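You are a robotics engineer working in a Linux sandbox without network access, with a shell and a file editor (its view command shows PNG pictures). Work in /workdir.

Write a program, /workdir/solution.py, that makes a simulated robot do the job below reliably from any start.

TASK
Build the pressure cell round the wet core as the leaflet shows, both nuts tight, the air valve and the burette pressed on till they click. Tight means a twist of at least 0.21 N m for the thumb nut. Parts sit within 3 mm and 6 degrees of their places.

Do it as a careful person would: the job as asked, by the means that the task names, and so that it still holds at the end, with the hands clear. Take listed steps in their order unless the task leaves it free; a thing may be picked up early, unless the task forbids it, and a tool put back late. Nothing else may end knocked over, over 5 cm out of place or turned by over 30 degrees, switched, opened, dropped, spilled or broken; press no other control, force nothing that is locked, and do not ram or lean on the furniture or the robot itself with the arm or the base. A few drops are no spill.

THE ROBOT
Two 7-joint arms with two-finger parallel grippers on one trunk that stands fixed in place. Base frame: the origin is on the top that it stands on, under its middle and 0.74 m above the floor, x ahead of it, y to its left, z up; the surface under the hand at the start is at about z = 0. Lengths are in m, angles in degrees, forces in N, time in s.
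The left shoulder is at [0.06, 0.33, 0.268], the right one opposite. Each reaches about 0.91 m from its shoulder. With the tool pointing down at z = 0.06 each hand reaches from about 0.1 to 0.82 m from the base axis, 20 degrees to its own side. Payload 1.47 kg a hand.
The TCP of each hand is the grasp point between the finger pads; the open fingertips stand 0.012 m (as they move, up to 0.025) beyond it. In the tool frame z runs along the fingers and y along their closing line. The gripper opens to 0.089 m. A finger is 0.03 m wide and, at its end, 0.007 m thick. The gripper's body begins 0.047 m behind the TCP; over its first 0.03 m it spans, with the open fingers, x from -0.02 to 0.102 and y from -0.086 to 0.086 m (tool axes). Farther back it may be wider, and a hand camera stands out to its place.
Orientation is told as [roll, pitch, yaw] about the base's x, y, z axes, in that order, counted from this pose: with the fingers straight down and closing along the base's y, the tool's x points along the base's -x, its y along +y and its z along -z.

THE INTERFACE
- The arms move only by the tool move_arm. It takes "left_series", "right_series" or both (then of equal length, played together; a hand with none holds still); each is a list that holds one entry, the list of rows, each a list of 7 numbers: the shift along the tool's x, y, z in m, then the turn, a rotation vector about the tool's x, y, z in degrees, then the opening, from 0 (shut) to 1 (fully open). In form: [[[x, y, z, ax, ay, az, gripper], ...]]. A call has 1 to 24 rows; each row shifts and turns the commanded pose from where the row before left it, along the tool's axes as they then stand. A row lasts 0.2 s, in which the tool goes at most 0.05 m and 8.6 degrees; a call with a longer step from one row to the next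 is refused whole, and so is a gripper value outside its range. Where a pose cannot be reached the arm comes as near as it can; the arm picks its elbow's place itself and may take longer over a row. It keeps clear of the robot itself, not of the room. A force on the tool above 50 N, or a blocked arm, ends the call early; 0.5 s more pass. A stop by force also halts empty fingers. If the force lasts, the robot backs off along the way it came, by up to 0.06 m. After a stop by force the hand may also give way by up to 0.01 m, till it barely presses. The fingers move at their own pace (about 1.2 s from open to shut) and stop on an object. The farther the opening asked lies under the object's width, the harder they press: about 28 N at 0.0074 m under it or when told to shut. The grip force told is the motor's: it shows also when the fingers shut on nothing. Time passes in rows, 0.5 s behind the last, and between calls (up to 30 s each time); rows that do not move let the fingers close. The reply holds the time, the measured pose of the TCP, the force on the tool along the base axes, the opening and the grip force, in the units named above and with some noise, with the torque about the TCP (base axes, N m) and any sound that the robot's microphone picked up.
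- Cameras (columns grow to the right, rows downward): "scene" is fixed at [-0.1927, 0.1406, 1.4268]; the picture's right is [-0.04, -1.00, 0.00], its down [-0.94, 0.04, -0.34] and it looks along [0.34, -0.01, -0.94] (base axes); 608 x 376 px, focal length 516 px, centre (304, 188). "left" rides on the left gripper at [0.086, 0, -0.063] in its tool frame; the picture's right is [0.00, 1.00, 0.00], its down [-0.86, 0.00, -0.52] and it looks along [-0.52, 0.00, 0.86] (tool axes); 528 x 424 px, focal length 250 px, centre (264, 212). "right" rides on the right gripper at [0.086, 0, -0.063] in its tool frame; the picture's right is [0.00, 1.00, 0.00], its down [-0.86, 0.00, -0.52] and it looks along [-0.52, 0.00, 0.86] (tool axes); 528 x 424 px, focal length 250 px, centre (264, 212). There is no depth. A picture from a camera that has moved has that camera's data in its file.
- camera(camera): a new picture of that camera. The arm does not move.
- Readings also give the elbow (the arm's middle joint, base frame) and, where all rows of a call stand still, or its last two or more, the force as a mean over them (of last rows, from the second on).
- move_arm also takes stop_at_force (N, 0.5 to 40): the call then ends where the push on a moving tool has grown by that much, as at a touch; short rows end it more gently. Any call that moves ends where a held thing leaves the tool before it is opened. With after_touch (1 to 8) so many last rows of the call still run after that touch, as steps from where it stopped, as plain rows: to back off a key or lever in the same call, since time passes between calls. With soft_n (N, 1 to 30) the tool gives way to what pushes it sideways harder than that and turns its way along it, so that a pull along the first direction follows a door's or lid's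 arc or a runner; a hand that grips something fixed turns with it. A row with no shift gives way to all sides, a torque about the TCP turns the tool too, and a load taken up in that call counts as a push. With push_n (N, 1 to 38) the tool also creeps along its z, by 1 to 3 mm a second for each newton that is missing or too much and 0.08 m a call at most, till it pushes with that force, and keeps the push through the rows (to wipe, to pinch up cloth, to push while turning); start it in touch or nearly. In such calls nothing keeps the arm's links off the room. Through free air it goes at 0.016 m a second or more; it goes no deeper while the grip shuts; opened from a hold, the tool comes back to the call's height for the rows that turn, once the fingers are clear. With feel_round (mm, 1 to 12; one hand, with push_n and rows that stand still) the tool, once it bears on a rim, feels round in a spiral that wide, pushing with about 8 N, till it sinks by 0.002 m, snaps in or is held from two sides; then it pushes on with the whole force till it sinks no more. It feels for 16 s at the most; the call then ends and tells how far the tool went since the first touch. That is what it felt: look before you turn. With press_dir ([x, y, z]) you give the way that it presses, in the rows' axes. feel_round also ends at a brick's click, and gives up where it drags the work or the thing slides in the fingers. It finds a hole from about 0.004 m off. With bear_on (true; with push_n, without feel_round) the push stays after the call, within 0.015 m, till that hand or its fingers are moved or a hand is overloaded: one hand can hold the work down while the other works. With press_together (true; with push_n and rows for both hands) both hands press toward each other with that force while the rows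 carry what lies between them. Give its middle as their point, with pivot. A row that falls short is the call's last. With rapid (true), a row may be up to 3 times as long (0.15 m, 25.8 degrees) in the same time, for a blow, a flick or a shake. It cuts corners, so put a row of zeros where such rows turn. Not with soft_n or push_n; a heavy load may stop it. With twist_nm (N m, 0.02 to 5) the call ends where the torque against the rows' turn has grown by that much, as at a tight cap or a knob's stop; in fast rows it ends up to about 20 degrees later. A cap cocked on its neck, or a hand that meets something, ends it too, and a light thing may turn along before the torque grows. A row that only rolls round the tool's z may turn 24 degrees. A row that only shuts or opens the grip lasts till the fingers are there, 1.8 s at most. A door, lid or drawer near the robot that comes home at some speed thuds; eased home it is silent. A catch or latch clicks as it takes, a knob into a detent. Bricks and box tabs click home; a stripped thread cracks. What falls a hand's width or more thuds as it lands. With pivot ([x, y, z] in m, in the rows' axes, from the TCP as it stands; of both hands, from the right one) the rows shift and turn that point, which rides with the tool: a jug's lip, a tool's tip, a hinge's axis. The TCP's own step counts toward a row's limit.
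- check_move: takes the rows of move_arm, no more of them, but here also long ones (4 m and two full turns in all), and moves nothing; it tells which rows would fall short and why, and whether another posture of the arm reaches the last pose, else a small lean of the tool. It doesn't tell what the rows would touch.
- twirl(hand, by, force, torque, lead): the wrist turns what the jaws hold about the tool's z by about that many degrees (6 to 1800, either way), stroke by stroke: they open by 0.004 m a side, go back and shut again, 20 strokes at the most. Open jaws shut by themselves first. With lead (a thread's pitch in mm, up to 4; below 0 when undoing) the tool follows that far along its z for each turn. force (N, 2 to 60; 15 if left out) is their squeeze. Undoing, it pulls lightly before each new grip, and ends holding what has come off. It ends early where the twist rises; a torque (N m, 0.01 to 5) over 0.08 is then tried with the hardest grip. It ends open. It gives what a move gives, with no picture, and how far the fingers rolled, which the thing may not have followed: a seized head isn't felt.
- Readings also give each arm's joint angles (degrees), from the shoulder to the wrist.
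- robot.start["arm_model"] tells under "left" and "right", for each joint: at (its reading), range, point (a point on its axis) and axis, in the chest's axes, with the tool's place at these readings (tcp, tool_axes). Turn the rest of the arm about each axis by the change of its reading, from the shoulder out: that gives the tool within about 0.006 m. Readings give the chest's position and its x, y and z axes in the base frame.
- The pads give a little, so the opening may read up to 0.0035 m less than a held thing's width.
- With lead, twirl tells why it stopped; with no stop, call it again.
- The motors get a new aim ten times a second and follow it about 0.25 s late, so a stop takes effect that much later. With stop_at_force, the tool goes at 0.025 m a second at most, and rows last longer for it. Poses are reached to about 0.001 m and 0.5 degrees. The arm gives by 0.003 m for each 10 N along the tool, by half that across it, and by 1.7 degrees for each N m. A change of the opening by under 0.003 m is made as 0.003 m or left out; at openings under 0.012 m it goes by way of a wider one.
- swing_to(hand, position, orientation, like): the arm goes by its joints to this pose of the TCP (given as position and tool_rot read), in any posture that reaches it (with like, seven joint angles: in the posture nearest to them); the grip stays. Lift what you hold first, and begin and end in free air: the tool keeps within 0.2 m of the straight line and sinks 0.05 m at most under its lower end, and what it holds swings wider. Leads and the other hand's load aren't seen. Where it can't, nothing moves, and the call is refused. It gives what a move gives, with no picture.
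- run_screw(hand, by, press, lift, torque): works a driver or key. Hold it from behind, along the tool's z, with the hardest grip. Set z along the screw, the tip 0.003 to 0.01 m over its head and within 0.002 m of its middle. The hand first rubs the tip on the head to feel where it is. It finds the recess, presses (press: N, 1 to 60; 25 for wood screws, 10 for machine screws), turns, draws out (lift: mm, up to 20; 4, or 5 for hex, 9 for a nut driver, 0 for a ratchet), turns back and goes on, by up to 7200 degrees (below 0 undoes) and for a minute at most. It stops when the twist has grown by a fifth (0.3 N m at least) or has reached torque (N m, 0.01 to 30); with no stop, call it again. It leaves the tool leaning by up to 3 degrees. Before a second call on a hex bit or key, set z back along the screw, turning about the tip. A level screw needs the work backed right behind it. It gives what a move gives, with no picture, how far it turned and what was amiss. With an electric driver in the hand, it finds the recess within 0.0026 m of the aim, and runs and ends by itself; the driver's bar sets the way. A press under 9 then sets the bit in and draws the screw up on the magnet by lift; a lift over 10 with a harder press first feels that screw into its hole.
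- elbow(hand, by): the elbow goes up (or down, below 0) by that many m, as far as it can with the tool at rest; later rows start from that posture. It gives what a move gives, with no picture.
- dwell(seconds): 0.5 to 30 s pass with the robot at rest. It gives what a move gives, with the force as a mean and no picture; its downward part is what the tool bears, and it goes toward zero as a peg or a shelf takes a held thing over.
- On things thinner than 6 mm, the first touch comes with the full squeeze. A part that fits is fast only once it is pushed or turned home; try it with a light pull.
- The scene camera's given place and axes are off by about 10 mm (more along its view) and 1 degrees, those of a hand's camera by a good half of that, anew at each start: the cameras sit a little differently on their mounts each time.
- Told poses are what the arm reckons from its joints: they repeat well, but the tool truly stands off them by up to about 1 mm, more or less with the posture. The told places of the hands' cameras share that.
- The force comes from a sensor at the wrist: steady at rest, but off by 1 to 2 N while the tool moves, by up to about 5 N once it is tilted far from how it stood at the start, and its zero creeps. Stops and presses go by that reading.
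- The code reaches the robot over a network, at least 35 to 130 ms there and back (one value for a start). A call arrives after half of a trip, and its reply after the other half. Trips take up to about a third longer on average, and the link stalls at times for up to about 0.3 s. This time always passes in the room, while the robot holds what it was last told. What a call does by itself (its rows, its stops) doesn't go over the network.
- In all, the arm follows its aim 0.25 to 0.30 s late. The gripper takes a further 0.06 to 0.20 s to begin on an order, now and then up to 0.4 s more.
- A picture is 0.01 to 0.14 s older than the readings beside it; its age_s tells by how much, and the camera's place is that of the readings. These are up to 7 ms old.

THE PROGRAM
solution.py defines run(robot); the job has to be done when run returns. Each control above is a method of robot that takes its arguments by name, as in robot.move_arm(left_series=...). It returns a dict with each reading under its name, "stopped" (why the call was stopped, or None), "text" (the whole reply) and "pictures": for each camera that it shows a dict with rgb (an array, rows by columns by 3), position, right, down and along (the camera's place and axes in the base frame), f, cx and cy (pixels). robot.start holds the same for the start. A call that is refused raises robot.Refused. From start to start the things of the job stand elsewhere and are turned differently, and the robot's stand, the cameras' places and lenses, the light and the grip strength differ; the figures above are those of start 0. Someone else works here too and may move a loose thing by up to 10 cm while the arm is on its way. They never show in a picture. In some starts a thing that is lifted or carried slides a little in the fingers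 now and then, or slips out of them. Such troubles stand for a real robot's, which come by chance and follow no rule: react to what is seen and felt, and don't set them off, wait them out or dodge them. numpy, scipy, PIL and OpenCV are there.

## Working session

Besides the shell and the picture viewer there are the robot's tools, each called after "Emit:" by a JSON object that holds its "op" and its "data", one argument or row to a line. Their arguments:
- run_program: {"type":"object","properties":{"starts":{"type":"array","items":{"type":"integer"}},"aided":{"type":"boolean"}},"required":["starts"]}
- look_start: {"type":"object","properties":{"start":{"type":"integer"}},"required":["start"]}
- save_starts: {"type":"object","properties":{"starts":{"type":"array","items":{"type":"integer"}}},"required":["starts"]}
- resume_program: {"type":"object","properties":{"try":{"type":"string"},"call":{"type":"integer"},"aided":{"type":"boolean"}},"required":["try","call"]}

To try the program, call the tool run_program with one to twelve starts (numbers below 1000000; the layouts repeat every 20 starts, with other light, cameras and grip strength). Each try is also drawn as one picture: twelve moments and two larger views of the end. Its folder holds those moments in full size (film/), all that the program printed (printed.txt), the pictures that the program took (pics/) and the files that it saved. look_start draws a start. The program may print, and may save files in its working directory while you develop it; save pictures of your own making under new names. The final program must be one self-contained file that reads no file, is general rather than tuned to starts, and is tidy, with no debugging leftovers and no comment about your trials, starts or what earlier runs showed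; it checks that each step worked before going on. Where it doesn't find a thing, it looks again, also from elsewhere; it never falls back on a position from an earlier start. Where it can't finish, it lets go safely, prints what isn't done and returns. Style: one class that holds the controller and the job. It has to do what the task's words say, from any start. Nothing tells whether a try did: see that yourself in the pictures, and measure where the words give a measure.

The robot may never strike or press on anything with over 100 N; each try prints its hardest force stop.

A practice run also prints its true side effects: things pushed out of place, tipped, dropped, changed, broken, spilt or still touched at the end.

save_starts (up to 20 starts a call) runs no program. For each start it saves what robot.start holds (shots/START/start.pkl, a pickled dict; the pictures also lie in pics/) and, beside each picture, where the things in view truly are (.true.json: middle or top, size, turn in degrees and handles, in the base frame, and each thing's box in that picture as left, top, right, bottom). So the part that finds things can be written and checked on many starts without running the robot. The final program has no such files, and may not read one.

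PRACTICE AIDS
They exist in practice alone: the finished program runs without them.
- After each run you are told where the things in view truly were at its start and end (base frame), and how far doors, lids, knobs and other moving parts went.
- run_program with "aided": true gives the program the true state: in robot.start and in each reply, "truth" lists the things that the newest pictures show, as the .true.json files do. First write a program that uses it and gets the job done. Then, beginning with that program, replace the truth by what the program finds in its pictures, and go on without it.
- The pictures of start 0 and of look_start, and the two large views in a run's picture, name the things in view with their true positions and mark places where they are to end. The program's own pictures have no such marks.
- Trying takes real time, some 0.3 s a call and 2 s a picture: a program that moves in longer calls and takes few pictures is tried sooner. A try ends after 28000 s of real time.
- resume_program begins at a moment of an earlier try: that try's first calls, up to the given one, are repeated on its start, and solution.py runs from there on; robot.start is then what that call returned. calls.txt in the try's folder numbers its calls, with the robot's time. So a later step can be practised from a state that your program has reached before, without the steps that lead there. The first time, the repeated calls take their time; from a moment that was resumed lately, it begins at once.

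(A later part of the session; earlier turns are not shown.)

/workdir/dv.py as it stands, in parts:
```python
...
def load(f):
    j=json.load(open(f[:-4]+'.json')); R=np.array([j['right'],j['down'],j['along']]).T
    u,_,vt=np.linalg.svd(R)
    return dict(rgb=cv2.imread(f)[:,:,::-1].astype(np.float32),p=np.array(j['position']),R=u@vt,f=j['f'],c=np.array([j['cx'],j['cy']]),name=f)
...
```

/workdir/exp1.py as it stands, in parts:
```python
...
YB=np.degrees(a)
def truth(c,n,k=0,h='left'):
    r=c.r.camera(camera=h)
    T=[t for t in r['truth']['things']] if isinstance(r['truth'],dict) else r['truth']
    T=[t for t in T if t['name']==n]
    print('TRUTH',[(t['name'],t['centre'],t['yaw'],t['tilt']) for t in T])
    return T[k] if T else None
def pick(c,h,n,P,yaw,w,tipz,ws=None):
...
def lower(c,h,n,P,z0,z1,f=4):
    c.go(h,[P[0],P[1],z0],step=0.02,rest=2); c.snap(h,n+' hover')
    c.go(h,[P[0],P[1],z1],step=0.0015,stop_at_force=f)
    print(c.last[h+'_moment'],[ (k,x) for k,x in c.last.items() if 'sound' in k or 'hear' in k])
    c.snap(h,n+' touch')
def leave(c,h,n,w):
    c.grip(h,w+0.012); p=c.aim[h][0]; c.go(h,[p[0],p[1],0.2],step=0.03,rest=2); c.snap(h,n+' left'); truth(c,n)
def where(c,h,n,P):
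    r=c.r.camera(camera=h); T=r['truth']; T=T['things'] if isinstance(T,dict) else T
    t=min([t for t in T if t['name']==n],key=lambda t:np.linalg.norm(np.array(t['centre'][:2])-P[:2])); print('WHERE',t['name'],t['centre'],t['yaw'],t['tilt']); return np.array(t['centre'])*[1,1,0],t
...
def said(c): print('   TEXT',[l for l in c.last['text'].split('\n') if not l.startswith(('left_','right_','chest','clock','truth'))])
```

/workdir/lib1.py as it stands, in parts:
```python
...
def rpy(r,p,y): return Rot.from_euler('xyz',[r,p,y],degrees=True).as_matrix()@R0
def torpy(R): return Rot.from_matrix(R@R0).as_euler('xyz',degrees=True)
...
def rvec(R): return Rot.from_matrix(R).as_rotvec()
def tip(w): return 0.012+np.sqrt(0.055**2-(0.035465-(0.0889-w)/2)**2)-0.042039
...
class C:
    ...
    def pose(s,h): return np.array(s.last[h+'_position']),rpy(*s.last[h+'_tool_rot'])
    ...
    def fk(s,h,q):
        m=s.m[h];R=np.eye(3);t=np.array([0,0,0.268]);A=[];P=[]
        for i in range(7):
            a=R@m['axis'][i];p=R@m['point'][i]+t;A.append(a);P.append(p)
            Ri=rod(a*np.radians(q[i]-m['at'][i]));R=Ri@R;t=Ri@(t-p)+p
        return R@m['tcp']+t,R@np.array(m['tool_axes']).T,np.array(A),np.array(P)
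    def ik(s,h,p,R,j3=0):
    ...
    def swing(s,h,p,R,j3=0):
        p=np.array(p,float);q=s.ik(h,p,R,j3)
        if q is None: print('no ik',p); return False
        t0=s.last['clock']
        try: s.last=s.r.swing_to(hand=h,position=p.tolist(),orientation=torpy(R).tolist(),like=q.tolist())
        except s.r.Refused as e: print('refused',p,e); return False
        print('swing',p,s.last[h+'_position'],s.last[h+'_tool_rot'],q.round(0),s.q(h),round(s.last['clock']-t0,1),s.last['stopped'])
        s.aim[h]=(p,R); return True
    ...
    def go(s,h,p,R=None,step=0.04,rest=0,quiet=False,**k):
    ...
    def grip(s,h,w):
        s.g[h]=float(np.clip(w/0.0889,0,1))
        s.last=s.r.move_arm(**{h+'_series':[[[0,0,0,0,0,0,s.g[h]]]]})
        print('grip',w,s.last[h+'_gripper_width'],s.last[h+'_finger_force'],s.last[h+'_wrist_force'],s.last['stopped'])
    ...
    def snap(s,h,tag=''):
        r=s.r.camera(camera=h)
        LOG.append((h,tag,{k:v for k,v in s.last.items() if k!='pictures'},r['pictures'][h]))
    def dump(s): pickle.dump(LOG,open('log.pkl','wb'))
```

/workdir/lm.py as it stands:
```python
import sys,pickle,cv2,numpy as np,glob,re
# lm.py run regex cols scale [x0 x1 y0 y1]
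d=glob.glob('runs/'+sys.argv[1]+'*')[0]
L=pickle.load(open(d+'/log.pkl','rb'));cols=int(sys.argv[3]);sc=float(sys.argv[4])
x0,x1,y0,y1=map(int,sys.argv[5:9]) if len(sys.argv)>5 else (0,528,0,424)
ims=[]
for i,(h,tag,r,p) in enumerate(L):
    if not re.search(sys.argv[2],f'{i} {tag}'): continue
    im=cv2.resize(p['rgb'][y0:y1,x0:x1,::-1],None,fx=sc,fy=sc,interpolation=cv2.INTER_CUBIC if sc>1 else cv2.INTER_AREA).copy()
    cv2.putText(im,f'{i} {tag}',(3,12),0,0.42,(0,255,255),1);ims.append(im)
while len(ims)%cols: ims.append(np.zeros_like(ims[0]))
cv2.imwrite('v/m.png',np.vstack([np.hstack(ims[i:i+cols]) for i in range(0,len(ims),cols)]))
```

View /workdir/v/m.png

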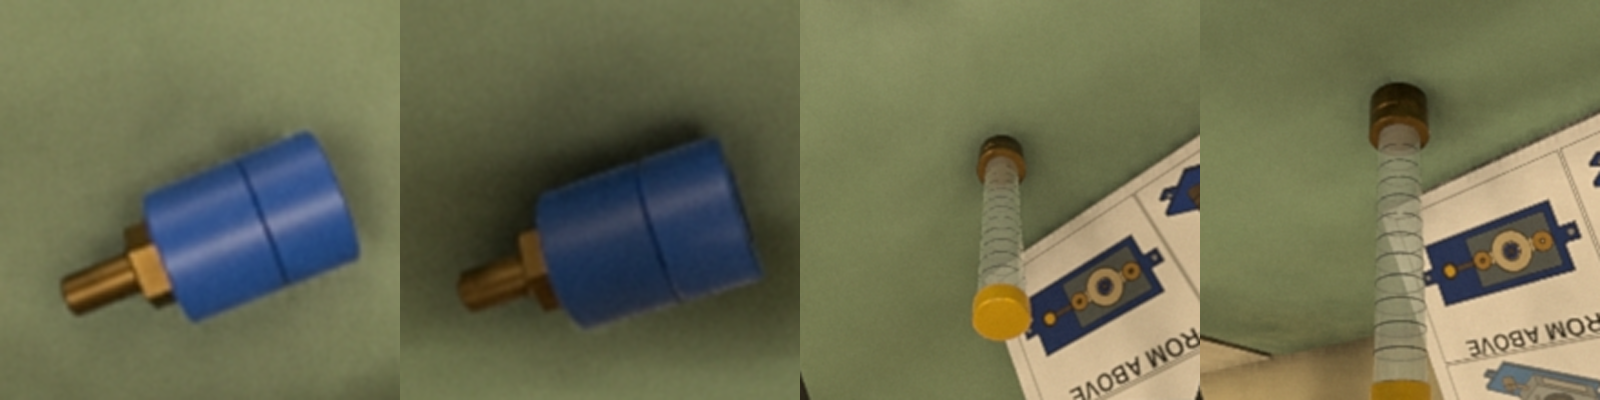

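```bash
cd /workdir; python - <<'E'
import pickle,numpy as np
np.set_printoptions(precision=4,suppress=True,linewidth=160)
s=pickle.load(open('shots/0/start.pkl','rb'))
for h in ('left','right'):
    m=s['arm_model'][h]
    for k,v in m.items(): print(h,k,np.array(v).tolist())
print(s['text'][:1500])
E
```

```text
left at [-73.42, -16.2, 52.18, 112.79, 13.06, 77.71, 154.72]
left range [[-175.0, 175.0], [-116.0, 118.0], [-175.0, 175.0], [-3.0, 181.0], [-175.0, 175.0], [-95.0, 178.0], [-175.0, 175.0]]
left point [[0.06, 0.33, 0.0], [0.06, 0.33, 0.0], [0.0367, 0.2516, 0.2814], [0.0852, 0.2694, 0.2904], [0.41, 0.403, 0.2907], [0.41, 0.403, 0.2907], [0.4786, 0.4353, 0.1936]]
left axis [[0.0, 0.0, -1.0], [-0.9584, 0.2854, 0.0], [0.0796, 0.2675, -0.9603], [-0.3712, 0.902, 0.2204], [-0.8837, -0.4161, 0.2143], [-0.426, 0.9047, -0.0003], [0.0013, 0.0009, 1.0]]
left slides [False, False, False, False, False, False, False]
left tcp [0.4784, 0.4352, 0.0438]
left tool_axes [[-1.0, 0.0011, 0.0013], [0.0011, 1.0, -0.0009], [-0.0013, -0.0009, -1.0]]
right at [42.22, -12.75, -3.88, 105.23, -0.85, 87.5, -141.55]
right range [[-175.0, 175.0], [-116.0, 118.0], [-175.0, 175.0], [-3.0, 181.0], [-175.0, 175.0], [-95.0, 178.0], [-175.0, 175.0]]
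right point [[0.06, -0.33, 0.0], [0.06, -0.33, 0.0], [0.0121, -0.3735, 0.2858], [0.0523, -0.3418, 0.2974], [0.3236, -0.1277, 0.3598], [0.3236, -0.1277, 0.3598], [0.3831, -0.0804, 0.2628]]
right axis [[0.0, 0.0, 1.0], [-0.672, 0.7406, 0.0], [-0.1634, -0.1483, 0.9753], [-0.6216, 0.7832, 0.0149], [0.7822, 0.6215, -0.0438], [-0.6221, 0.7829, 0.0001], [-0.0002, 0.0, -1.0]]
right slides [False, False, False, False, False, False, False]
right tcp [0.3831, -0.0804, 0.113]
right tool_axes [[-1.0, -0.0004, 0.0002], [-0.0004, 1.0, 0.0], [-0.0002, 0.0, -1.0]]
clock: 0.0
left_position: [0.4785, 0.4351, 0.3117]
left_tool_rot: [0.0, 0.1, -0.1]
left_wrist_force: [0.0, 0.0, 0.0]
left_moment: [0.0, 0.0, 0.0]
left_gripper_width: 0.0889
left_finger_force: 0.1
left_joint angles: [-73.4, -16.2, 52.2, 112.8, 13.1, 77.7, 154.7]
left_elbow: [0.0848, 0.2689, 0.5581]
right_position: [0.3831, -0.0803, 0.381]
right_tool_rot: [0.0, 0.0, 0.0]
right_wrist_force: [0.0, 0.0, 0.0]
right_moment: [0.0, 0.0, 0.0]
right_gripper_width: 0.0889
right_finger_force: 0.1
right_joint angles: [42.2, -12.7, -3.9, 105.2, -0.8, 87.5, -141.5]
right_elbow: [0.052, -0.3418, 0.5649]
chest position: [0.0, 0.0001, 0.268]
chest axes: [[1.0, 0.0, 0.0], [0.0, 1.0, 0.0], [0.0, 0.0, 1.0]]
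```

```bash
cd /workdir; cat > exp2.py <<'E'
def ik2(s,h,p,R,j3=0):
    sg=-1 if h=='left' else 1
    w=p-R[:,2]*0.25
    az=np.degrees(np.arctan2(w[1]+sg*0.33,w[0]-0.06))
    free=[0,1,3,4,5,6];rg=np.array(s.m[h]['range']);best=None
    for j5,j7 in [(a,b) for a in (0,60,-60) for b in (-120,0,120)]:
        q=np.array([sg*az-j3,-10,j3,120,j5,70,j7],float)
        for it in range(50):
            t,Rt,A,P=s.fk(h,q)
            e=np.r_[p-t,0.3*rvec(R@Rt.T)]
            if np.linalg.norm(e)<1e-4: break
            J=np.vstack([np.cross(A,t-P).T,0.3*A.T])[:,free]
            d=J.T@np.linalg.solve(J@J.T+1e-4*np.eye(6),e)
            q[free]+=np.degrees(d*min(1,0.4/np.abs(d).max()))
        else: continue
        q=(q+180)%360-180
        if (q>rg[:,0]+2).all() and (q<rg[:,1]-2).all(): return q
C.ik=ik2
def vR(a,dn,phi,s):
    c,n=np.cos(np.radians(phi)),np.sin(np.radians(phi))
    z=c*dn-n*a;x=s*(c*a+n*dn);return np.array([x,np.cross(z,x),z]).T
def st(c,h): print('   ',round(c.last['clock'],1),c.last[h+'_position'],c.last[h+'_tool_rot'],c.last[h+'_gripper_width'],c.last[h+'_finger_force'],c.last[h+'_wrist_force'],c.last[h+'_moment'],[k for k in c.last if not k.startswith(('left','right','chest'))]); said(c)
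E
cat > run.py <<'E'
def run(robot):
    c=C(robot);h='left'
    if c.m is None: c.m=pickle.load(open('/workdir/shots/0/start.pkl','rb'))['arm_model']
    # valve
    P,t=np.array([0.285,0.247,0.011]),-129
    a=np.array([np.cos(np.radians(t)),np.sin(np.radians(t)),0]);phi=35
    R=vR(a,-Z,phi,-1)
    foot=P-a*0.0225
    corner=foot+a*0.024;corner[2]=0.002
    T=corner-R[:,2]*tip(0.022)+R[:,0]*0.015
    print(T,torpy(R))
    c.swing(h,T+0.15*Z,R);c.grip(h,0.042);c.go(h,T+0.05*Z,rest=2);c.snap(h,'valve over');truth(c,'air valve')
    c.go(h,T,step=0.004,stop_at_force=6);c.snap(h,'valve down');c.grip(h,0);c.snap(h,'valve grip')
    T,R=c.pose(h);ft=R.T@(foot-T);print(ft)
    c.go(h,T+0.18*Z,step=0.02);c.snap(h,'valve up');truth(c,'air valve')
    for az in (-45,-60,-30,-80,-100,0):
        dn=np.array([np.cos(np.radians(az)),np.sin(np.radians(az)),0]);R=vR(Z,dn,phi,-1)
        T=B+0.132*Z-R@ft
        if c.ik(h,T,R) is not None and c.swing(h,T+0.08*Z,R): break
    print(az)
    c.go(h,T+0.01*Z,step=0.02,rest=2);c.snap(h,'valve hover');truth(c,'air valve')
    c.go(h,T-0.012*Z,step=0.0015,stop_at_force=5);st(c,h);print('foot',c.pose(h)[0]+c.pose(h)[1]@ft);c.snap(h,'valve touch');truth(c,'air valve')
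    for f in (10,18,26,34):
        c.go(h,T-0.025*Z,step=0.0015,stop_at_force=f);st(c,h);print('foot',c.pose(h)[0]+c.pose(h)[1]@ft);c.snap(h,'valve press');truth(c,'air valve')
        if 'click' in c.last['text']: break
    c.grip(h,0.036);p,R=c.pose(h);c.go(h,p-R[:,2]*0.04+0.03*Z,step=0.015);c.snap(h,'valve left');truth(c,'air valve');c.go(h,p+0.15*Z-R[:,2]*0.04)
    c.swing(h,[0.2,0.55,0.35],rpy(0,0,-30)); h='right'
    # burette
    P=np.array([0.319,-0.134,0]);R=rpy(0,0,-60)
    c.swing(h,P+0.3*Z,R);c.grip(h,0.045);P,t=where(c,h,'burette',P);c.go(h,P+0.18*Z,rest=2);c.snap(h,'bur over')
    c.go(h,P+0.093*Z,step=0.004,stop_at_force=5);c.snap(h,'bur down');c.grip(h,0);c.snap(h,'bur grip');c.go(h,P+0.3*Z,step=0.02);c.snap(h,'bur up');truth(c,'burette',h=h)
    S=B+u*0.106;R=rpy(0,0,YB+180)
    c.swing(h,S+0.3*Z,R);c.go(h,S+(0.093+0.05)*Z,step=0.02,rest=2);c.snap(h,'bur hover');truth(c,'burette',h=h)
    c.go(h,S+(0.093+0.02)*Z,step=0.0015,stop_at_force=5);st(c,h);c.snap(h,'bur touch');truth(c,'burette',h=h)
    for f in (10,18,26,34):
        c.go(h,S+(0.093+0.005)*Z,step=0.0015,stop_at_force=f);st(c,h);c.snap(h,'bur press');truth(c,'burette',h=h)
        if 'click' in c.last['text']: break
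    c.grip(h,0.04);c.go(h,S+0.26*Z,step=0.02,rest=2);c.snap(h,'bur left');truth(c,'burette',h=h)
    c.dump()
E
cat lib1.py exp1.py exp2.py run.py > solution.py
```

```text
(no output)
```

Emit:
{"op": "resume_program", "data": {
  "try": "runs/011_start0",
  "call": 104,
  "aided": true
}}

```text
start 0: the program ran to its end; ended at 192 s after 72 calls; force stops 0; side effects: none; picture: runs/013_start0/film.png
truly, at the start (base frame, m): porous disc middle [0.224, 0.134, 0.006], turned 146.0 degrees; seal sleeve middle [0.362, 0.457, 0.008], turned -158.0 degrees; wet core middle [0.564, 0.235, 0.025], turned -22.0 degrees; seal collar middle [0.727, 0.204, 0.007], turned 145.0 degrees; cell head middle [0.469, 0.087, 0.018], turned 92.0 degrees; spacer middle [0.159, -0.078, 0.005], turned 176.0 degrees; spacer middle [0.109, 0.219, 0.005], turned -148.0 degrees; air valve middle [0.285, 0.247, 0.011], turned -129.0 degrees; burette middle [0.319, -0.134, 0.064], turned 134.0 degrees; thumb nut middle [0.202, 0.023, 0.008], turned -122.0 degrees; thumb nut middle [0.243, -0.042, 0.008], turned -68.0 degrees; leaflet middle [0.532, -0.123, 0.133], turned -130.0 degrees
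truly, at the end (base frame, m): seal sleeve middle [0.414, 0.18, 0.042], turned 156.0 degrees; wet core middle [0.413, 0.18, 0.066], turned -67.0 degrees; seal collar middle [0.414, 0.18, 0.089], turned 99.0 degrees; cell head middle [0.414, 0.18, 0.114], turned 45.0 degrees; spacer middle [0.159, -0.078, 0.005], turned 176.0 degrees; spacer middle [0.109, 0.219, 0.005], turned -148.0 degrees; air valve middle [0.414, 0.18, 0.145], turned 134.0 degrees; burette middle [0.339, 0.106, 0.092], turned -121.0 degrees; thumb nut middle [0.202, 0.023, 0.008], turned -122.0 degrees; thumb nut middle [0.243, -0.042, 0.008], turned -68.0 degrees; leaflet middle [0.532, -0.123, 0.133], turned -130.0 degrees
s line, as far along as the tool got"]
TRUTH [('burette', [0.339, 0.106, 0.093], -121.0, 0)]
go [0.3383 0.1052 0.098 ] [0.3392, 0.1058, 0.1204] [0.0, -0.3, 45.3] F [1.3, 1.7, -1.7] stopped in row 9 (right hand): the force on the tool changed by as much as was asked; the commanded pose now lies on the row's line, as far along as the tool got
    181.2 [0.3392, 0.1058, 0.1204] [0.0, -0.3, 45.3] 0.0165 28.1 [1.3, 1.7, -1.7] [0.06, -0.24, -0.01] ['stopped', 'text', 'clock', 'heard', 'stopped in row 9 (right hand)', 'truth', 'pictures']
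   TEXT ["right joints allow a turn about the tool's z of: [360.0, -10.0]", 'heard: snap', "stopped in row 9 (right hand): the force on the tool changed by as much as was asked; the commanded pose now lies on the row's line, as far along as the tool got"]
TRUTH [('burette', [0.339, 0.106, 0.092], -121.0, 0)]
go [0.3383 0.1052 0.098 ] [0.3391, 0.1059, 0.1204] [0.0, -0.4, 45.3] F [0.3, 0.2, 0.4] stopped in row 12 (right hand): the force on the tool changed by as much as was asked; the commanded pose now lies on the row's line, as far along as the tool got
    184.3 [0.3391, 0.1059, 0.1204] [0.0, -0.4, 45.3] 0.0165 28.2 [0.3, 0.2, 0.4] [-0.04, -0.1, -0.01] ['stopped', 'text', 'clock', 'stopped in row 12 (right hand)', 'truth', 'pictures']
   TEXT ["right joints allow a turn about the tool's z of: [360.0, -10.0]", "stopped in row 12 (right hand): the force on the tool changed by as much as was asked; the commanded pose now lies on the row's line, as far along as the tool got"]
TRUTH [('burette', [0.339, 0.106, 0.092], -121.0, 0)]
go [0.3383 0.1052 0.098 ] [0.3392, 0.1059, 0.1204] [0.0, -0.2, 45.2] F [0.1, 0.4, 0.7] stopped in row 14 (right hand): the force on the tool changed by as much as was asked; the commanded pose now lies on the row's line, as far along as the tool got
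    187.8 [0.3392, 0.1059, 0.1204] [0.0, -0.2, 45.2] 0.0165 28.3 [0.1, 0.4, 0.7] [-0.07, -0.07, 0.0] ['stopped', 'text', 'clock', 'stopped in row 14 (right hand)', 'truth', 'pictures']
   TEXT ["right joints allow a turn about the tool's z of: [360.0, -10.0]", "stopped in row 14 (right hand): the force on the tool changed by as much as was asked; the commanded pose now lies on the row's line, as far along as the tool got"]
TRUTH [('burette', [0.339, 0.106, 0.092], -121.0, 0)]
grip 0.04 0.0405 0.0 [-0.4, 0.5, 0.3] None
go [0.3383 0.1052 0.26  ] [0.3379, 0.1046, 0.2594] [0.0, 0.0, 45.2] F [-0.3, 0.6, 0.1] None
TRUTH [('burette', [0.339, 0.106, 0.092], -121.0, 0)]
```

```bash
cd /workdir; sed -e 's/stopped in row.*//' -e 's/.right joints allow[^]]*]//' -e 's/.left joints allow[^]]*]//' runs/013_start0/printed.txt | cut -c1-220 | head -60; python lm.py 013 'valve (down|grip|up|hover|touch|left)|bur (over|grip|hover|left)' 5 0.75
```

```text
[0.2828 0.2443 0.031 ] [   0.   35. -129.]
swing [0.2828 0.2443 0.181 ] [0.2828, 0.2446, 0.1803] [0.2, 35.1, -129.0] [ 52. -45.   0. 166. -36.  72. 119.] [ 51.9 -44.9   0.5 165.8 -35.8  71.8 118.6] 1.8 None
grip 0.042 0.0429 0.0 [0.0, -0.1, 0.1] None
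go [0.2828 0.2443 0.081 ] [0.2826, 0.2447, 0.0813] [0.1, 35.1, -129.0] F [0.0, 0.0, 0.1] None
TRUTH [('air valve', [0.285, 0.247, 0.011], -129.0, 90)]
go [0.2828 0.2443 0.031 ] [0.2831, 0.2449, 0.0306] [0.1, 35.1, -129.0] F [-0.1, -0.2, 0.4] None
grip 0 0.022 27.7 [0.1, 0.1, 0.3] None
[0.0095 0.0001 0.0306]
go [0.283  0.2449 0.2106] [0.2832, 0.245, 0.2101] [0.1, 35.1, -129.0] F [0.1, -0.4, -0.2] None
TRUTH [('air valve', [0.285, 0.247, 0.191], -53.0, 90)]
swing [0.399  0.1942 0.2374] [0.399, 0.194, 0.2376] [0.4, -55.0, -45.2] [ 19. -46.   0. 170.  79.  22.  86.] [ 17.9 -46.4   1.  169.9  79.7  22.   85.6] 3.2 None
-45
go [0.399  0.1942 0.1674] [0.3987, 0.1943, 0.1671] [0.4, -55.0, -45.2] F [-0.2, -0.2, -0.2] None
TRUTH [('air valve', [0.413, 0.181, 0.165], 134.0, 3)]
go [0.399  0.1942 0.1454] [0.3992, 0.195, 0.1535] [0.4, -55.1, -45.3] F [-0.7, 0.5, 1.5] 
    133.5 [0.3992, 0.195, 0.1535] [0.4, -55.1, -45.3] 0.022 27.2 [-0.7, 0.5, 1.5] [0.0, -0.05, 0.03] ['stopped', 'text', 'clock', '
   TEXT [", "
foot [0.4133 0.1812 0.1282]
TRUTH [('air valve', [0.414, 0.181, 0.151], 134.0, 3)]
go [0.399  0.1942 0.1324] [0.3993, 0.1947, 0.1533] [0.4, -55.1, -45.3] F [-0.5, 0.5, 2.0] 
    135.2 [0.3993, 0.1947, 0.1533] [0.4, -55.1, -45.3] 0.022 27.9 [-0.5, 0.5, 2.0] [0.0, -0.07, 0.06] ['stopped', 'text', 'clock', '
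   TEXT [", "
foot [0.4134 0.1809 0.128 ]
TRUTH [('air valve', [0.414, 0.181, 0.151], 134.0, 3)]
go [0.399  0.1942 0.1324] [0.399, 0.1938, 0.1488] [-0.4, -55.0, -44.7] F [-0.4, 0.5, -1.5] 
    137.6 [0.399, 0.1938, 0.1488] [-0.4, -55.0, -44.7] 0.022 28.0 [-0.4, 0.5, -1.5] [0.05, 0.0, 0.05] ['stopped', 'text', 'clock', 'heard', '
   TEXT [", 'heard: snap', "
foot [0.4129 0.1799 0.1234]
TRUTH [('air valve', [0.414, 0.18, 0.147], 134.0, 2)]
go [0.399  0.1942 0.1324] [0.3997, 0.194, 0.1466] [0.2, -55.3, -45.4] F [-0.7, -0.1, 1.1] 
    140.7 [0.3997, 0.194, 0.1466] [0.2, -55.3, -45.4] 0.022 28.2 [-0.7, -0.1, 1.1] [-0.02, -0.03, 0.04] ['stopped', 'text', 'clock', '
   TEXT [", "
foot [0.4138 0.1801 0.1213]
TRUTH [('air valve', [0.414, 0.18, 0.145], 134.0, 1)]
go [0.399  0.1942 0.1324] [0.3996, 0.1942, 0.1462] [0.2, -55.8, -45.2] F [-1.0, 0.3, 3.2] 
    143.7 [0.3996, 0.1942, 0.1462] [0.2, -55.8, -45.2] 0.022 28.2 [-1.0, 0.3, 3.2] [0.02, 0.0, 0.05] ['stopped', 'text', 'clock', '
   TEXT [", "
foot [0.4139 0.1802 0.1211]
TRUTH [('air valve', [0.414, 0.18, 0.145], 134.0, 1)]
grip 0.036 0.0356 0.0 [-0.5, 0.0, 0.0] None
go [0.3757 0.2178 0.1985] [0.3758, 0.2177, 0.1985] [0.2, -55.1, -45.3] F [0.2, -0.5, -0.7] None
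TRUTH [('air valve', [0.414, 0.18, 0.145], 134.0, 0)]
go [0.3757 0.2178 0.3185] [0.3763, 0.2169, 0.3187] [-0.2, -55.0, -44.8] F [-0.3, 0.1, 0.0] None
swing [0.2  0.55 0.35] [0.199, 0.5504, 0.35] [0.0, 0.1, -30.1] [-58. -42.   0. 132.   0.  90.  92.] [-57.2 -42.3  -0.3 132.4  -0.3  89.8  92.6] 3.6 None
swing [ 0.319 -0.134  0.3  ] [0.3188, -0.1342, 0.3002] [-0.2, -0.3, -60.2] [ 37. -30.   0. 133.   0.  77. -83.] [ 37.  -30.2   0.3 133.   -0.2  77.3 -82.5] 1.3 None
grip 0.045 0.0451 0.1 [-0.4, 0.4, 0.2] None
WHERE burette [0.319, -0.134, 0.064] 134.0 0
go [ 0.319 -0.134  0.18 ] [0.3184, -0.1339, 0.1802] [0.0, -0.2, -60.2] F [-0.4, 0.3, 0.2] None
go [ 0.319 -0.134  0.093] [0.3191, -0.1339, 0.092] [0.0, -0.2, -60.2] F [-0.2, 0.4, 0.2] None
grip 0 0.0165 27.5 [-0.3, 0.3, 0.2] None
go [ 0.319 -0.134  0.3  ] [0.3188, -0.1343, 0.2989] [0.0, -0.2, -60.2] F [-0.3, 0.3, -0.6] None
TRUTH [('burette', [0.319, -0.134, 0.271], 134.0, 0)]
swing [0.3383 0.1052 0.3   ] [0.3378, 0.1053, 0.3] [0.1, 0.0, 45.4] [  57.    7.    0.   96.   -0.   76. -168.] [  53.3    7.3    4.4   96.3   -0.4   76.4 -167.7] 2.6 None
go [0.3383 0.1052 0.143 ] [0.3384, 0.1052, 0.1433] [0.2, 0.0, 45.3] F [-0.2, 0.4, -0.6] None
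TRUTH [('burette', [0.339, 0.105, 0.115], -121.0, 0)]
go [0.3383 0.1052 0.113 ] [0.3387, 0.1056, 0.1212] [0.2, 0.0, 45.3] F [-0.3, 0.4, 0.8] 
    176.6 [0.3387, 0.1056, 0.1212] [0.2, 0.0, 45.3] 0.0165 28.2 [-0.3, 0.4, 0.8] [-0.08, -0.06, 0.0] ['stopped', 'text', 'clock', '
   TEXT [", "
TRUTH [('burette', [0.339, 0.106, 0.093], -121.0, 0)]
go [0.3383 0.1052 0.098 ] [0.3388, 0.1056, 0.1212] [0.1, -0.3, 45.3] F [0.5, 0.9, 0.4] 
```

View /workdir/v/m.png

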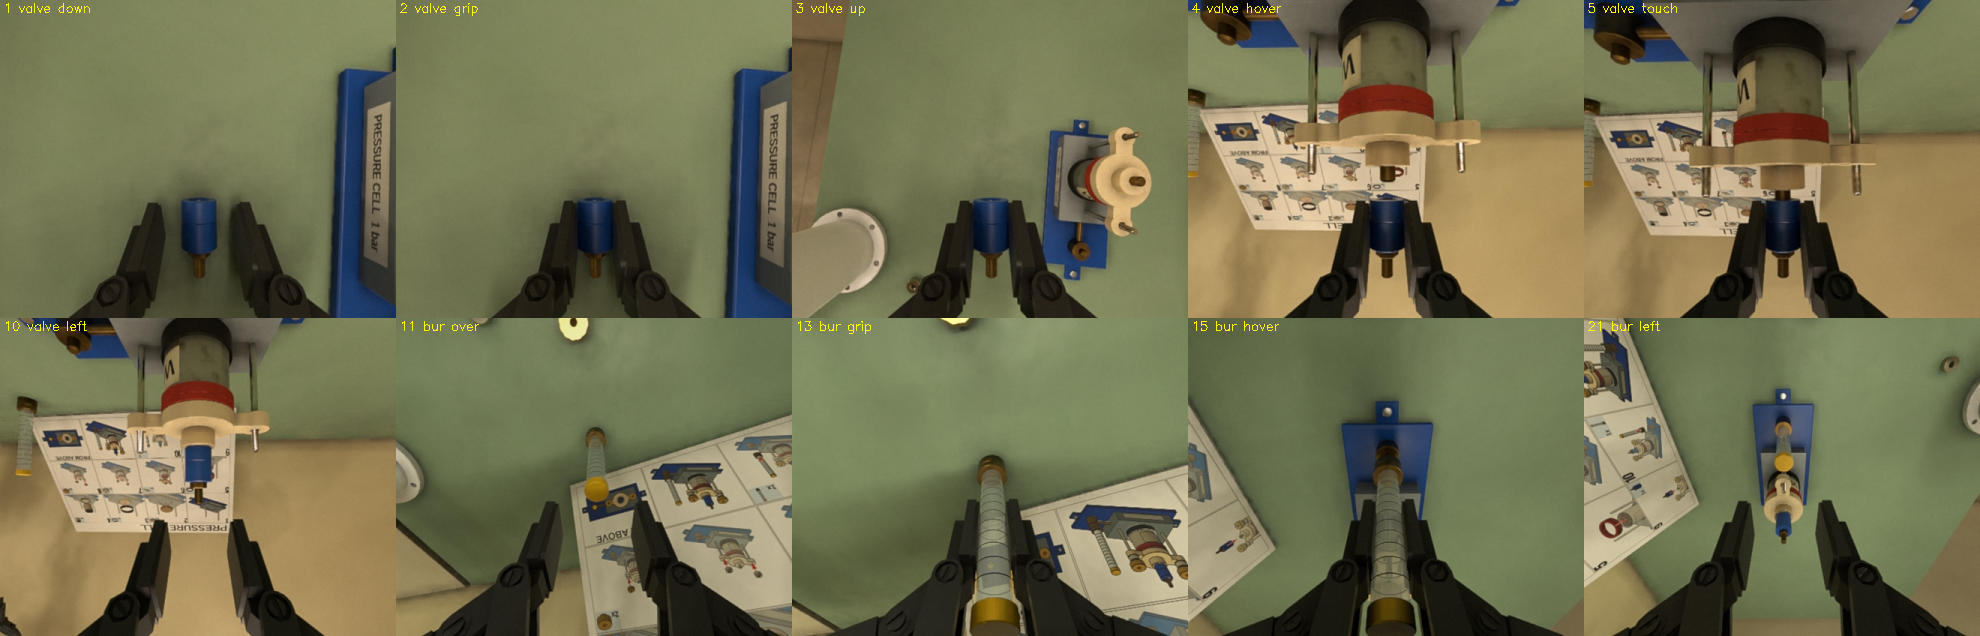

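```bash
cd /workdir; cat > run.py <<'E'
def run(robot):
    c=C(robot);h='left'
    if c.m is None: c.m=pickle.load(open('/workdir/shots/0/start.pkl','rb'))['arm_model']
    c.swing(h,[0.2,0.55,0.35],rpy(0,0,-30)); h='right'
    for P,yaw,S in (([0.159,-0.078],-100,B+u*0.0475),([0.109,0.219],115,B-u*0.0475)):
        pick(c,h,'spacer',np.array(P),yaw,0.02,0.0015,[0])
        c.swing(h,S+0.2*Z,rpy(0,0,YB+90)); c.snap(h,'spacer high')
        z=0.108+0.0015+tip(0.02); lower(c,h,'spacer',S,z+0.03,z-0.003,5); leave(c,h,'spacer',0.02)
    for k,(P,S) in enumerate((([0.202,0.023],B+u*0.0475),([0.243,-0.042],B-u*0.0475))):
        pick(c,h,'thumb nut',np.array(P),-100,0.028,0.003,[0])
        c.swing(h,S+0.2*Z,rpy(0,0,YB+90)); c.snap(h,'nut high')
        z=0.127+0.003+tip(0.028); lower(c,h,'nut',S,z+0.012,z-0.008,5)
        for i in range(5):
            c.last=robot.twirl(hand=h,by=1800,lead=1.0,torque=0.3); st(c,h); truth(c,'thumb nut',h=h)
            if 'stopped' in c.last['text']: break
        c.aim[h]=c.pose(h);c.snap(h,'twirled')
        c.grip(h,0);st(c,h)
        for tw in (0.1,0.2,0.26,0.32):
            c.last=robot.move_arm(right_series=[[[0,0,0,0,0,1.0,0]]*20],twist_nm=tw);st(c,h);truth(c,'thumb nut',h=h)
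            c.last=robot.dwell(seconds=0.5);st(c,h)
        c.aim[h]=c.pose(h); leave(c,h,'thumb nut',0.028)
    c.dump()
E
cat lib1.py exp1.py exp2.py run.py > solution.py
cat > pr.sh <<'E'
sed -e "s/stopped in row \([0-9]*\) ([a-z]* hand): \(.\{0,40\}\)[^\"']*/STOP\1 \2/g" -e 's/.right joints allow[^]]*].//' -e 's/.left joints allow[^]]*].//' -e "s/\['stopped', 'text.*//" runs/$1*/printed.txt | cut -c1-${2:-200}
E
```

```text
(no output)
```

Emit:
{"op": "resume_program", "data": {
  "try": "runs/011_start0",
  "call": 104,
  "aided": true
}}

```text
start 0: the program ran to its end; ended at 607 s after 125 calls; force stops 0; side effects: none; picture: runs/014_start0/film.png
truly, at the start (base frame, m): porous disc middle [0.224, 0.134, 0.006], turned 146.0 degrees; seal sleeve middle [0.362, 0.457, 0.008], turned -158.0 degrees; wet core middle [0.564, 0.235, 0.025], turned -22.0 degrees; seal collar middle [0.727, 0.204, 0.007], turned 145.0 degrees; cell head middle [0.469, 0.087, 0.018], turned 92.0 degrees; spacer middle [0.159, -0.078, 0.005], turned 176.0 degrees; spacer middle [0.109, 0.219, 0.005], turned -148.0 degrees; air valve middle [0.285, 0.247, 0.011], turned -129.0 degrees; burette middle [0.319, -0.134, 0.064], turned 134.0 degrees; thumb nut middle [0.202, 0.023, 0.008], turned -122.0 degrees; thumb nut middle [0.243, -0.042, 0.008], turned -68.0 degrees; leaflet middle [0.532, -0.123, 0.133], turned -130.0 degrees
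truly, at the end (base frame, m): seal sleeve middle [0.414, 0.181, 0.042], turned 156.0 degrees; wet core middle [0.415, 0.182, 0.066], turned -67.0 degrees; seal collar middle [0.415, 0.182, 0.092], turned 99.0 degrees; cell head middle [0.412, 0.179, 0.117], turned 45.0 degrees; spacer middle [0.38, 0.147, 0.11], turned -121.0 degrees; spacer middle [0.109, 0.219, 0.005], turned -148.0 degrees; air valve middle [0.285, 0.247, 0.011], turned -129.0 degrees; burette middle [0.319, -0.134, 0.064], turned 134.0 degrees; thumb nut middle [0.38, 0.147, 0.124], turned 24.0 degrees; thumb nut middle [0.447, 0.214, 0.125], turned -49.0 degrees; leaflet middle [0.532, -0.123, 0.133], turned -130.0 degrees
hand)', 'truth', 'pictures']
   TEXT ["right joints allow a turn about the tool's z of: [90.0, -290.0]", 'stopped in row 6 (right hand): the torque grew by the amount asked; the commanded pose is now the measured one']
TRUTH [('thumb nut', [0.38, 0.147, 0.124], 22.0, 0), ('thumb nut', [0.447, 0.214, 0.125], -48.0, 0)]
    592.5 [0.4465, 0.2137, 0.1442] [0.4, -1.2, 140.0] 0.0275 28.0 [-0.1, 0.4, -0.3] [-0.09, -0.02, -0.01] ['stopped', 'text', 'clock', 'truth', 'pictures']
   TEXT []
    593.6 [0.4466, 0.2136, 0.1442] [0.3, -1.2, 139.2] 0.0275 27.3 [0.0, 0.4, -0.3] [-0.06, -0.02, -0.04] ['stopped', 'text', 'clock', 'stopped in row 3 (right hand)', 'truth', 'pictures']
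   TEXT ["right joints allow a turn about the tool's z of: [90.0, -290.0]", 'stopped in row 3 (right hand): the torque grew by the amount asked; the commanded pose is now the measured one']
TRUTH [('thumb nut', [0.38, 0.147, 0.124], 23.0, 0), ('thumb nut', [0.447, 0.214, 0.125], -48.0, 0)]
    594.7 [0.4466, 0.2136, 0.1442] [0.3, -1.2, 139.3] 0.0275 27.6 [0.0, 0.2, -0.3] [-0.06, 0.0, -0.02] ['stopped', 'text', 'clock', 'truth', 'pictures']
   TEXT []
    595.9 [0.4467, 0.2135, 0.1441] [0.3, -1.2, 138.5] 0.0275 27.9 [0.2, 0.4, -0.1] [-0.09, 0.01, -0.01] ['stopped', 'text', 'clock', 'stopped in row 4 (right hand)', 'truth', 'pictures']
   TEXT ["right joints allow a turn about the tool's z of: [90.0, -290.0]", 'stopped in row 4 (right hand): the torque grew by the amount asked; the commanded pose is now the measured one']
TRUTH [('thumb nut', [0.38, 0.147, 0.124], 23.0, 0), ('thumb nut', [0.447, 0.214, 0.125], -48.0, 0)]
    597.0 [0.4467, 0.2135, 0.1441] [0.3, -1.2, 138.6] 0.0275 27.5 [0.2, 0.4, -0.3] [-0.1, -0.01, 0.0] ['stopped', 'text', 'clock', 'truth', 'pictures']
   TEXT []
    602.9 [0.4466, 0.2139, 0.1439] [0.5, -1.1, 118.7] 0.0273 27.7 [-0.2, 1.1, 0.0] [-0.1, -0.02, 0.07] ['stopped', 'text', 'clock', 'truth', 'pictures']
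   TEXT ["right joints allow a turn about the tool's z of: [70.0, -310.0]"]
TRUTH [('thumb nut', [0.38, 0.147, 0.124], 24.0, 0), ('thumb nut', [0.447, 0.214, 0.125], -49.0, 0)]
    604.0 [0.4466, 0.2139, 0.1439] [0.5, -1.1, 118.7] 0.0273 27.7 [0.1, 1.5, 0.0] [-0.1, -0.04, 0.01] ['stopped', 'text', 'clock', 'truth', 'pictures']
   TEXT []
grip 0.04 0.04 0.1 [-0.1, 0.7, 0.0] None
go [0.4466 0.2139 0.2   ] [0.4463, 0.2138, 0.2003] [0.5, -1.1, 118.7] F [0.0, 0.8, -0.2] None
TRUTH [('thumb nut', [0.38, 0.147, 0.124], 24.0, 0), ('thumb nut', [0.447, 0.214, 0.125], -49.0, 0)]
```

```bash
cd /workdir; sh pr.sh 014 190 | grep -v "TEXT \[\]" | sed -e "s/('thumb nut', //g" | head -110
```

```text
swing [0.2  0.55 0.35] [0.1998, 0.5504, 0.3506] [0.0, 0.0, -30.0] [-58. -42.   0. 132.   0.  90.  92.] [-57.1 -42.2  -0.3 132.2  -0.2  89.9  92.7] 2.5 None
swing [ 0.159 -0.078  0.22 ] [0.1587, -0.0776, 0.2202] [0.0, 0.0, -99.9] [ 69. -41.   0. 153.   0.  68. -11.] [ 67.1 -40.7   1.4 152.9   0.9  67.9 -12.3] 2.4 None
grip 0.04 0.04 0.1 [-0.4, 0.4, 0.0] None
go [ 0.159  -0.078   0.0765] [0.1587, -0.0783, 0.0767] [0.0, 0.0, -99.9] F [-0.3, 0.4, 0.2] None
{'name': 'spacer', 'centre': [0.159, -0.078, 0.005], 'size': [0.02, 0.02, 0.01], 'yaw': 176.0, 'tilt': 0, 'foot_top_z': [0.0, 0.01]}
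go [ 0.159  -0.078   0.0765] [0.1587, -0.0782, 0.0768] [0.0, 0.0, -99.9] F [-0.3, 0.3, 0.3] None
go [ 0.159  -0.078   0.0265] [0.1588, -0.0783, 0.0265] [0.0, 0.0, -99.9] F [-0.3, 0.3, 0.2] None
grip 0 0.02 27.8 [-0.1, 0.2, 0.5] None
go [ 0.159 -0.078  0.2  ] [0.1589, -0.0778, 0.2004] [0.0, 0.0, -99.9] F [-0.2, 0.3, -0.2] None
swing [0.3795 0.1467 0.2   ] [0.3801, 0.1468, 0.1996] [-0.2, 0.1, -44.9] [ 56.  21.   0.  94.  -0.  65. -79.] [ 55.2  21.4   1.   93.8  -0.3  65.  -78.8] 2.3 None
go [0.3795 0.1467 0.1645] [0.3793, 0.1466, 0.1642] [-0.2, 0.1, -45.0] F [-0.3, 0.3, -0.2] None
go [0.3795 0.1467 0.1315] [0.3801, 0.147, 0.1338] [0.0, 0.2, -44.9] F [-1.0, 0.0, 3.6] None
[-0.05, -0.07, 0.01] []
grip 0.032 0.0317 0.0 [-1.3, -0.2, 2.0] None
go [0.3795 0.1467 0.2   ] [0.3793, 0.147, 0.1997] [0.0, 0.2, -44.9] F [-0.3, 0.5, 0.1] None
TRUTH [('spacer', [0.38, 0.148, 0.113], -121.0, 0), ('spacer', [0.109, 0.219, 0.005], -148.0, 0)]
refused [0.109 0.219 0.22 ] it found no way there; nothing moved
grip 0.04 0.0396 0.1 [-0.3, 0.4, 0.0] None
go [0.109  0.219  0.0765] [0.1878, 0.1977, 0.1127] [0.0, 0.1, -45.0] F [-0.4, 0.3, 0.2] None
{'name': 'spacer', 'centre': [0.109, 0.219, 0.005], 'size': [0.02, 0.02, 0.01], 'yaw': -148.0, 'tilt': 0, 'foot_top_z': [0.0, 0.01]}
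go [0.109  0.219  0.0765] [0.1881, 0.1976, 0.113] [0.0, 0.2, -44.9] F [-0.2, 0.4, 0.1] None
go [0.109  0.219  0.0265] [0.1881, 0.1976, 0.113] [0.0, 0.2, -44.9] F [-0.3, 0.4, 0.1] None
grip 0 0.0 22.9 [-0.2, 0.4, 0.0] None
go [0.109 0.219 0.2  ] [0.1881, 0.1976, 0.1129] [0.0, 0.2, -44.9] F [-0.2, 0.3, 0.1] None
swing [0.4465 0.2141 0.2   ] [0.4467, 0.2136, 0.2003] [-0.3, -0.1, -44.7] [ 55.  44.   0.  59.  -0.  78. -81.] [ 53.4  44.1   2.1  57.8  -1.5  78.4 -80. ] 2.1 None
go [0.4465 0.2141 0.1645] [0.4465, 0.2138, 0.1645] [-0.2, -0.1, -44.8] F [-0.3, 0.3, 0.0] None
go [0.4465 0.2141 0.1315] [0.4467, 0.2141, 0.1512] [-0.3, -0.1, -44.7] F [-0.7, -0.1, 1.2] STOP13 the force on the tool changed by as much's line, as far along as the tool got
[-0.06, -0.07, 0.01] []
grip 0.032 0.0319 0.1 [-0.3, 0.4, 0.2] None
go [0.4467 0.2141 0.2   ] [0.4462, 0.2138, 0.2001] [0.1, -0.1, -44.7] F [-0.4, 0.3, 0.2] None
TRUTH [('spacer', [0.38, 0.148, 0.113], -121.0, 0), ('spacer', [0.109, 0.219, 0.005], -148.0, 0)]
swing [0.202 0.023 0.22 ] [0.2016, 0.0223, 0.22] [0.1, 0.2, -99.9] [ 68. -17.   0. 135.   0.  61. -12.] [ 66.2 -16.9   1.8 135.6   0.6  61.  -12.5] 2.5 None
grip 0.048 0.048 0.1 [-0.1, 0.4, 0.3] None
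go [0.202  0.023  0.0777] [0.202, 0.0232, 0.0774] [-0.2, -0.1, -99.9] F [-0.2, 0.4, 0.2] None
{'name': 'thumb nut', 'centre': [0.202, 0.023, 0.008], 'size': [0.028, 0.028, 0.016], 'yaw': -122.0, 'tilt': 0, 'foot_top_z': [0.0, 0.016]}
go [0.202  0.023  0.0777] [0.2021, 0.0233, 0.0775] [-0.2, -0.1, -99.9] F [-0.3, 0.5, 0.2] None
go [0.202  0.023  0.0277] [0.2025, 0.023, 0.0274] [-0.2, -0.1, -99.9] F [-0.4, 0.3, 0.1] None
grip 0 0.0255 27.8 [-0.4, 0.3, 0.2] None
go [0.202 0.023 0.2  ] [0.2019, 0.0224, 0.1999] [-0.2, -0.1, -100.0] F [0.0, 0.3, -0.6] None
swing [0.3795 0.1467 0.2   ] [0.3797, 0.1469, 0.2004] [0.0, 0.3, -44.7] [ 56.  21.   0.  94.  -0.  65. -79.] [ 53.6  21.2   3.   93.9  -0.8  64.8 -78.6] 2.1 None
go [0.3795 0.1467 0.1667] [0.3791, 0.1464, 0.167] [0.1, -0.1, -44.8] F [-0.4, 0.2, -0.3] None
go [0.3795 0.1467 0.1467] [0.3804, 0.147, 0.151] [0.0, -0.1, -44.8] F [0.2, 0.6, 0.3] STOP13 the force on the tool changed by as much's line, as far along as the tool got
[-0.06, -0.04, -0.01] []
    242.4 [0.3807, 0.1475, 0.1473] [0.7, 0.2, 45.3] 0.0387 0.1 [-0.5, 0.4, 0.3] [-0.06, -0.09, 0.0] 
   TEXT ['fingers rolled: 1170.0', 'strokes: 7']
TRUTH [[0.38, 0.147, 0.129], -157.0, 0), [0.243, -0.042, 0.008], -68.0, 0)]
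    305.4 [0.3794, 0.1468, 0.145] [0.1, -0.4, 44.3] 0.0387 0.1 [-0.4, 0.5, 0.0] [-0.08, -0.07, 0.0] 
   TEXT ['fingers rolled: 900.0', 'strokes: 6']
TRUTH [[0.38, 0.147, 0.126], 22.0, 0), [0.243, -0.042, 0.008], -68.0, 0)]
    365.8 [0.3803, 0.1467, 0.1428] [-0.4, 0.3, 120.7] 0.0387 0.0 [-0.3, 0.6, 0.0] [-0.09, -0.07, 0.01] 
   TEXT ['fingers rolled: 662.0', 'strokes: 6', 'stopped: the twist at the wrist rose to the torque asked for']
TRUTH [[0.38, 0.147, 0.124], 53.0, 0), [0.243, -0.042, 0.008], -68.0, 0)]
grip 0 0.0255 28.0 [-0.3, 0.7, 0.0] None
    367.3 [0.3803, 0.1467, 0.1429] [-0.4, 0.3, 120.7] 0.0255 28.0 [-0.3, 0.7, 0.0] [-0.09, -0.05, 0.0] 
    368.5 [0.3803, 0.1467, 0.1428] [-0.4, 0.3, 119.4] 0.0255 28.6 [-0.6, 0.7, 0.1] [-0.09, -0.11, -0.02] 
   TEXT [, 'STOP3 the torque grew by the amount asked; the']
TRUTH [[0.38, 0.147, 0.124], 52.0, 0), [0.243, -0.042, 0.008], -68.0, 0)]
    369.6 [0.3803, 0.1467, 0.1428] [-0.4, 0.3, 119.5] 0.0255 28.4 [-0.4, 0.7, -0.1] [-0.08, -0.07, -0.02] 
    370.9 [0.3803, 0.1467, 0.1428] [-0.4, 0.3, 117.7] 0.0255 27.7 [-0.8, 0.7, 0.2] [-0.13, -0.11, 0.0] 
   TEXT [, 'STOP4 the torque grew by the amount asked; the']
TRUTH [[0.38, 0.147, 0.124], 50.0, 0), [0.243, -0.042, 0.008], -68.0, 0)]
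    372.1 [0.3803, 0.1467, 0.1428] [-0.3, 0.3, 117.7] 0.0255 28.1 [-0.5, 0.8, 0.3] [-0.12, -0.08, -0.01] 
    377.5 [0.3802, 0.1467, 0.1428] [-0.3, 0.4, 98.1] 0.0255 28.2 [-0.6, 0.7, 0.3] [-0.09, -0.07, 0.13] 
TRUTH [[0.38, 0.147, 0.124], 30.0, 0), [0.243, -0.042, 0.008], -68.0, 0)]
    378.7 [0.3802, 0.1467, 0.1428] [-0.3, 0.4, 97.9] 0.0255 28.6 [-0.5, 0.7, 0.3] [-0.09, -0.07, 0.08] 
    386.1 [0.38, 0.1467, 0.1427] [-0.3, 0.2, 78.7] 0.0255 28.1 [-0.6, -0.2, 0.9] [-0.11, -0.05, 0.3] 
TRUTH [[0.38, 0.147, 0.124], 11.0, 0), [0.243, -0.042, 0.008], -68.0, 0)]
    387.2 [0.38, 0.1467, 0.1427] [-0.3, 0.2, 78.6] 0.0255 27.6 [0.1, 0.8, -0.1] [-0.12, -0.07, 0.18] 
grip 0.04 0.04 0.0 [-0.3, 0.7, 0.0] None
go [0.38   0.1467 0.2   ] [0.3802, 0.1462, 0.1996] [-0.5, -0.1, 78.0] F [-0.2, 0.7, -0.1] None
TRUTH [[0.38, 0.147, 0.124], 12.0, 0), [0.243, -0.042, 0.008], -68.0, 0)]
swing [ 0.243 -0.042  0.22 ] [0.2429, -0.0423, 0.2205] [0.3, 0.1, -99.8] [ 58. -25.   0. 142.   0.  62. -22.] [ 56.3 -24.9   1.3 142.3   0.4  62.3 -22.9] 4.3 None
grip 0.048 0.048 0.0 [-0.3, 0.6, -0.1] None
go [ 0.243  -0.042   0.0777] [0.2431, -0.042, 0.0775] [-0.3, 0.0, -99.8] F [-0.2, 0.6, -0.1] None
{'name': 'thumb nut', 'centre': [0.243, -0.042, 0.008], 'size': [0.028, 0.028, 0.016], 'yaw': -68.0, 'tilt': 0, 'foot_top_z': [0.0, 0.016]}
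go [ 0.243  -0.042   0.0777] [0.2432, -0.042, 0.0776] [-0.3, 0.0, -99.8] F [-0.2, 0.6, -0.1] None
go [ 0.243  -0.042   0.0277] [0.2429, -0.0423, 0.0275] [-0.3, 0.0, -99.8] F [-0.3, 0.7, -0.2] None
grip 0 0.0273 27.9 [-0.5, 0.6, -0.2] None
go [ 0.243 -0.042  0.2  ] [0.2426, -0.0419, 0.2] [0.0, 0.0, -99.8] F [-0.2, 0.8, -0.7] None
swing [0.4465 0.2141 0.2   ] [0.4464, 0.2145, 0.1999] [0.1, 0.0, -44.9] [ 55.  44.   0.  59.  -0.  78. -81.] [ 54.2  43.5   0.8  58.9  -0.6  77.5 -80.3] 2.5 None
go [0.4465 0.2141 0.1667] [0.4463, 0.214, 0.1665] [0.1, 0.0, -44.9] F [-0.3, 0.6, -0.7] None
go [0.4465 0.2141 0.1467] [0.4461, 0.2143, 0.1526] [0.1, 0.1, -44.9] F [-1.0, 0.8, -1.2] STOP12 the force on the tool changed by as much's line, as far along as the tool got
[-0.07, -0.12, 0.01] []
    476.0 [0.4465, 0.2131, 0.148] [0.4, 0.7, 64.5] 0.0387 0.1 [0.0, 0.9, -0.2] [-0.15, -0.02, 0.0] 
   TEXT ['fingers rolled: 1150.0', 'strokes: 7']
TRUTH [[0.38, 0.147, 0.124], 12.0, 0), [0.447, 0.214, 0.129], -94.0, 0)]
    539.5 [0.4458, 0.2131, 0.1466] [0.4, 0.4, 63.9] 0.0392 0.1 [-0.3, 0.8, -0.2] [-0.11, -0.06, 0.0] 
   TEXT ['fingers rolled: 900.0', 'strokes: 6']
TRUTH [[0.38, 0.147, 0.124], 15.0, 0), [0.447, 0.214, 0.127], 86.0, 0)]
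    588.1 [0.4465, 0.2137, 0.1442] [0.4, -1.1, 143.9] 0.0396 0.0 [-0.1, 0.7, -0.2] [-0.1, -0.04, 0.01] 
   TEXT ['fingers rolled: 491.0', 'strokes: 5', 'stopped: the twist at the wrist rose to the torque asked for']
TRUTH [[0.38, 0.147, 0.124], 22.0, 0), [0.447, 0.214, 0.125], -45.0, 0)]
grip 0 0.0275 28.4 [-0.2, 0.5, 0.1] None
    589.7 [0.4465, 0.2137, 0.1443] [0.5, -1.2, 143.9] 0.0275 28.4 [-0.2, 0.5, 0.1] [-0.1, -0.01, 0.01] 
    591.3 [0.4465, 0.2137, 0.1442] [0.4, -1.2, 139.9] 0.0275 28.1 [-0.3, 0.6, -0.2] [-0.1, -0.02, -0.05] 
   TEXT [, 'STOP6 the torque grew by the amount asked; the']
TRUTH [[0.38, 0.147, 0.124], 22.0, 0), [0.447, 0.214, 0.125], -48.0, 0)]
    592.5 [0.4465, 0.2137, 0.1442] [0.4, -1.2, 140.0] 0.0275 28.0 [-0.1, 0.4, -0.3] [-0.09, -0.02, -0.01] 
    593.6 [0.4466, 0.2136, 0.1442] [0.3, -1.2, 139.2] 0.0275 27.3 [0.0, 0.4, -0.3] [-0.06, -0.02, -0.04] 
   TEXT [, 'STOP3 the torque grew by the amount asked; the']
TRUTH [[0.38, 0.147, 0.124], 23.0, 0), [0.447, 0.214, 0.125], -48.0, 0)]
    594.7 [0.4466, 0.2136, 0.1442] [0.3, -1.2, 139.3] 0.0275 27.6 [0.0, 0.2, -0.3] [-0.06, 0.0, -0.02] 
    595.9 [0.4467, 0.2135, 0.1441] [0.3, -1.2, 138.5] 0.0275 27.9 [0.2, 0.4, -0.1] [-0.09, 0.01, -0.01] 
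   TEXT [, 'STOP4 the torque grew by the amount asked; the']
TRUTH [[0.38, 0.147, 0.124], 23.0, 0), [0.447, 0.214, 0.125], -48.0, 0)]
    597.0 [0.4467, 0.2135, 0.1441] [0.3, -1.2, 138.6] 0.0275 27.5 [0.2, 0.4, -0.3] [-0.1, -0.01, 0.0] 
    602.9 [0.4466, 0.2139, 0.1439] [0.5, -1.1, 118.7] 0.0273 27.7 [-0.2, 1.1, 0.0] [-0.1, -0.02, 0.07] 
TRUTH [[0.38, 0.147, 0.124], 24.0, 0), [0.447, 0.214, 0.125], -49.0, 0)]
    604.0 [0.4466, 0.2139, 0.1439] [0.5, -1.1, 118.7] 0.0273 27.7 [0.1, 1.5, 0.0] [-0.1, -0.04, 0.01] 
grip 0.04 0.04 0.1 [-0.1, 0.7, 0.0] None
```

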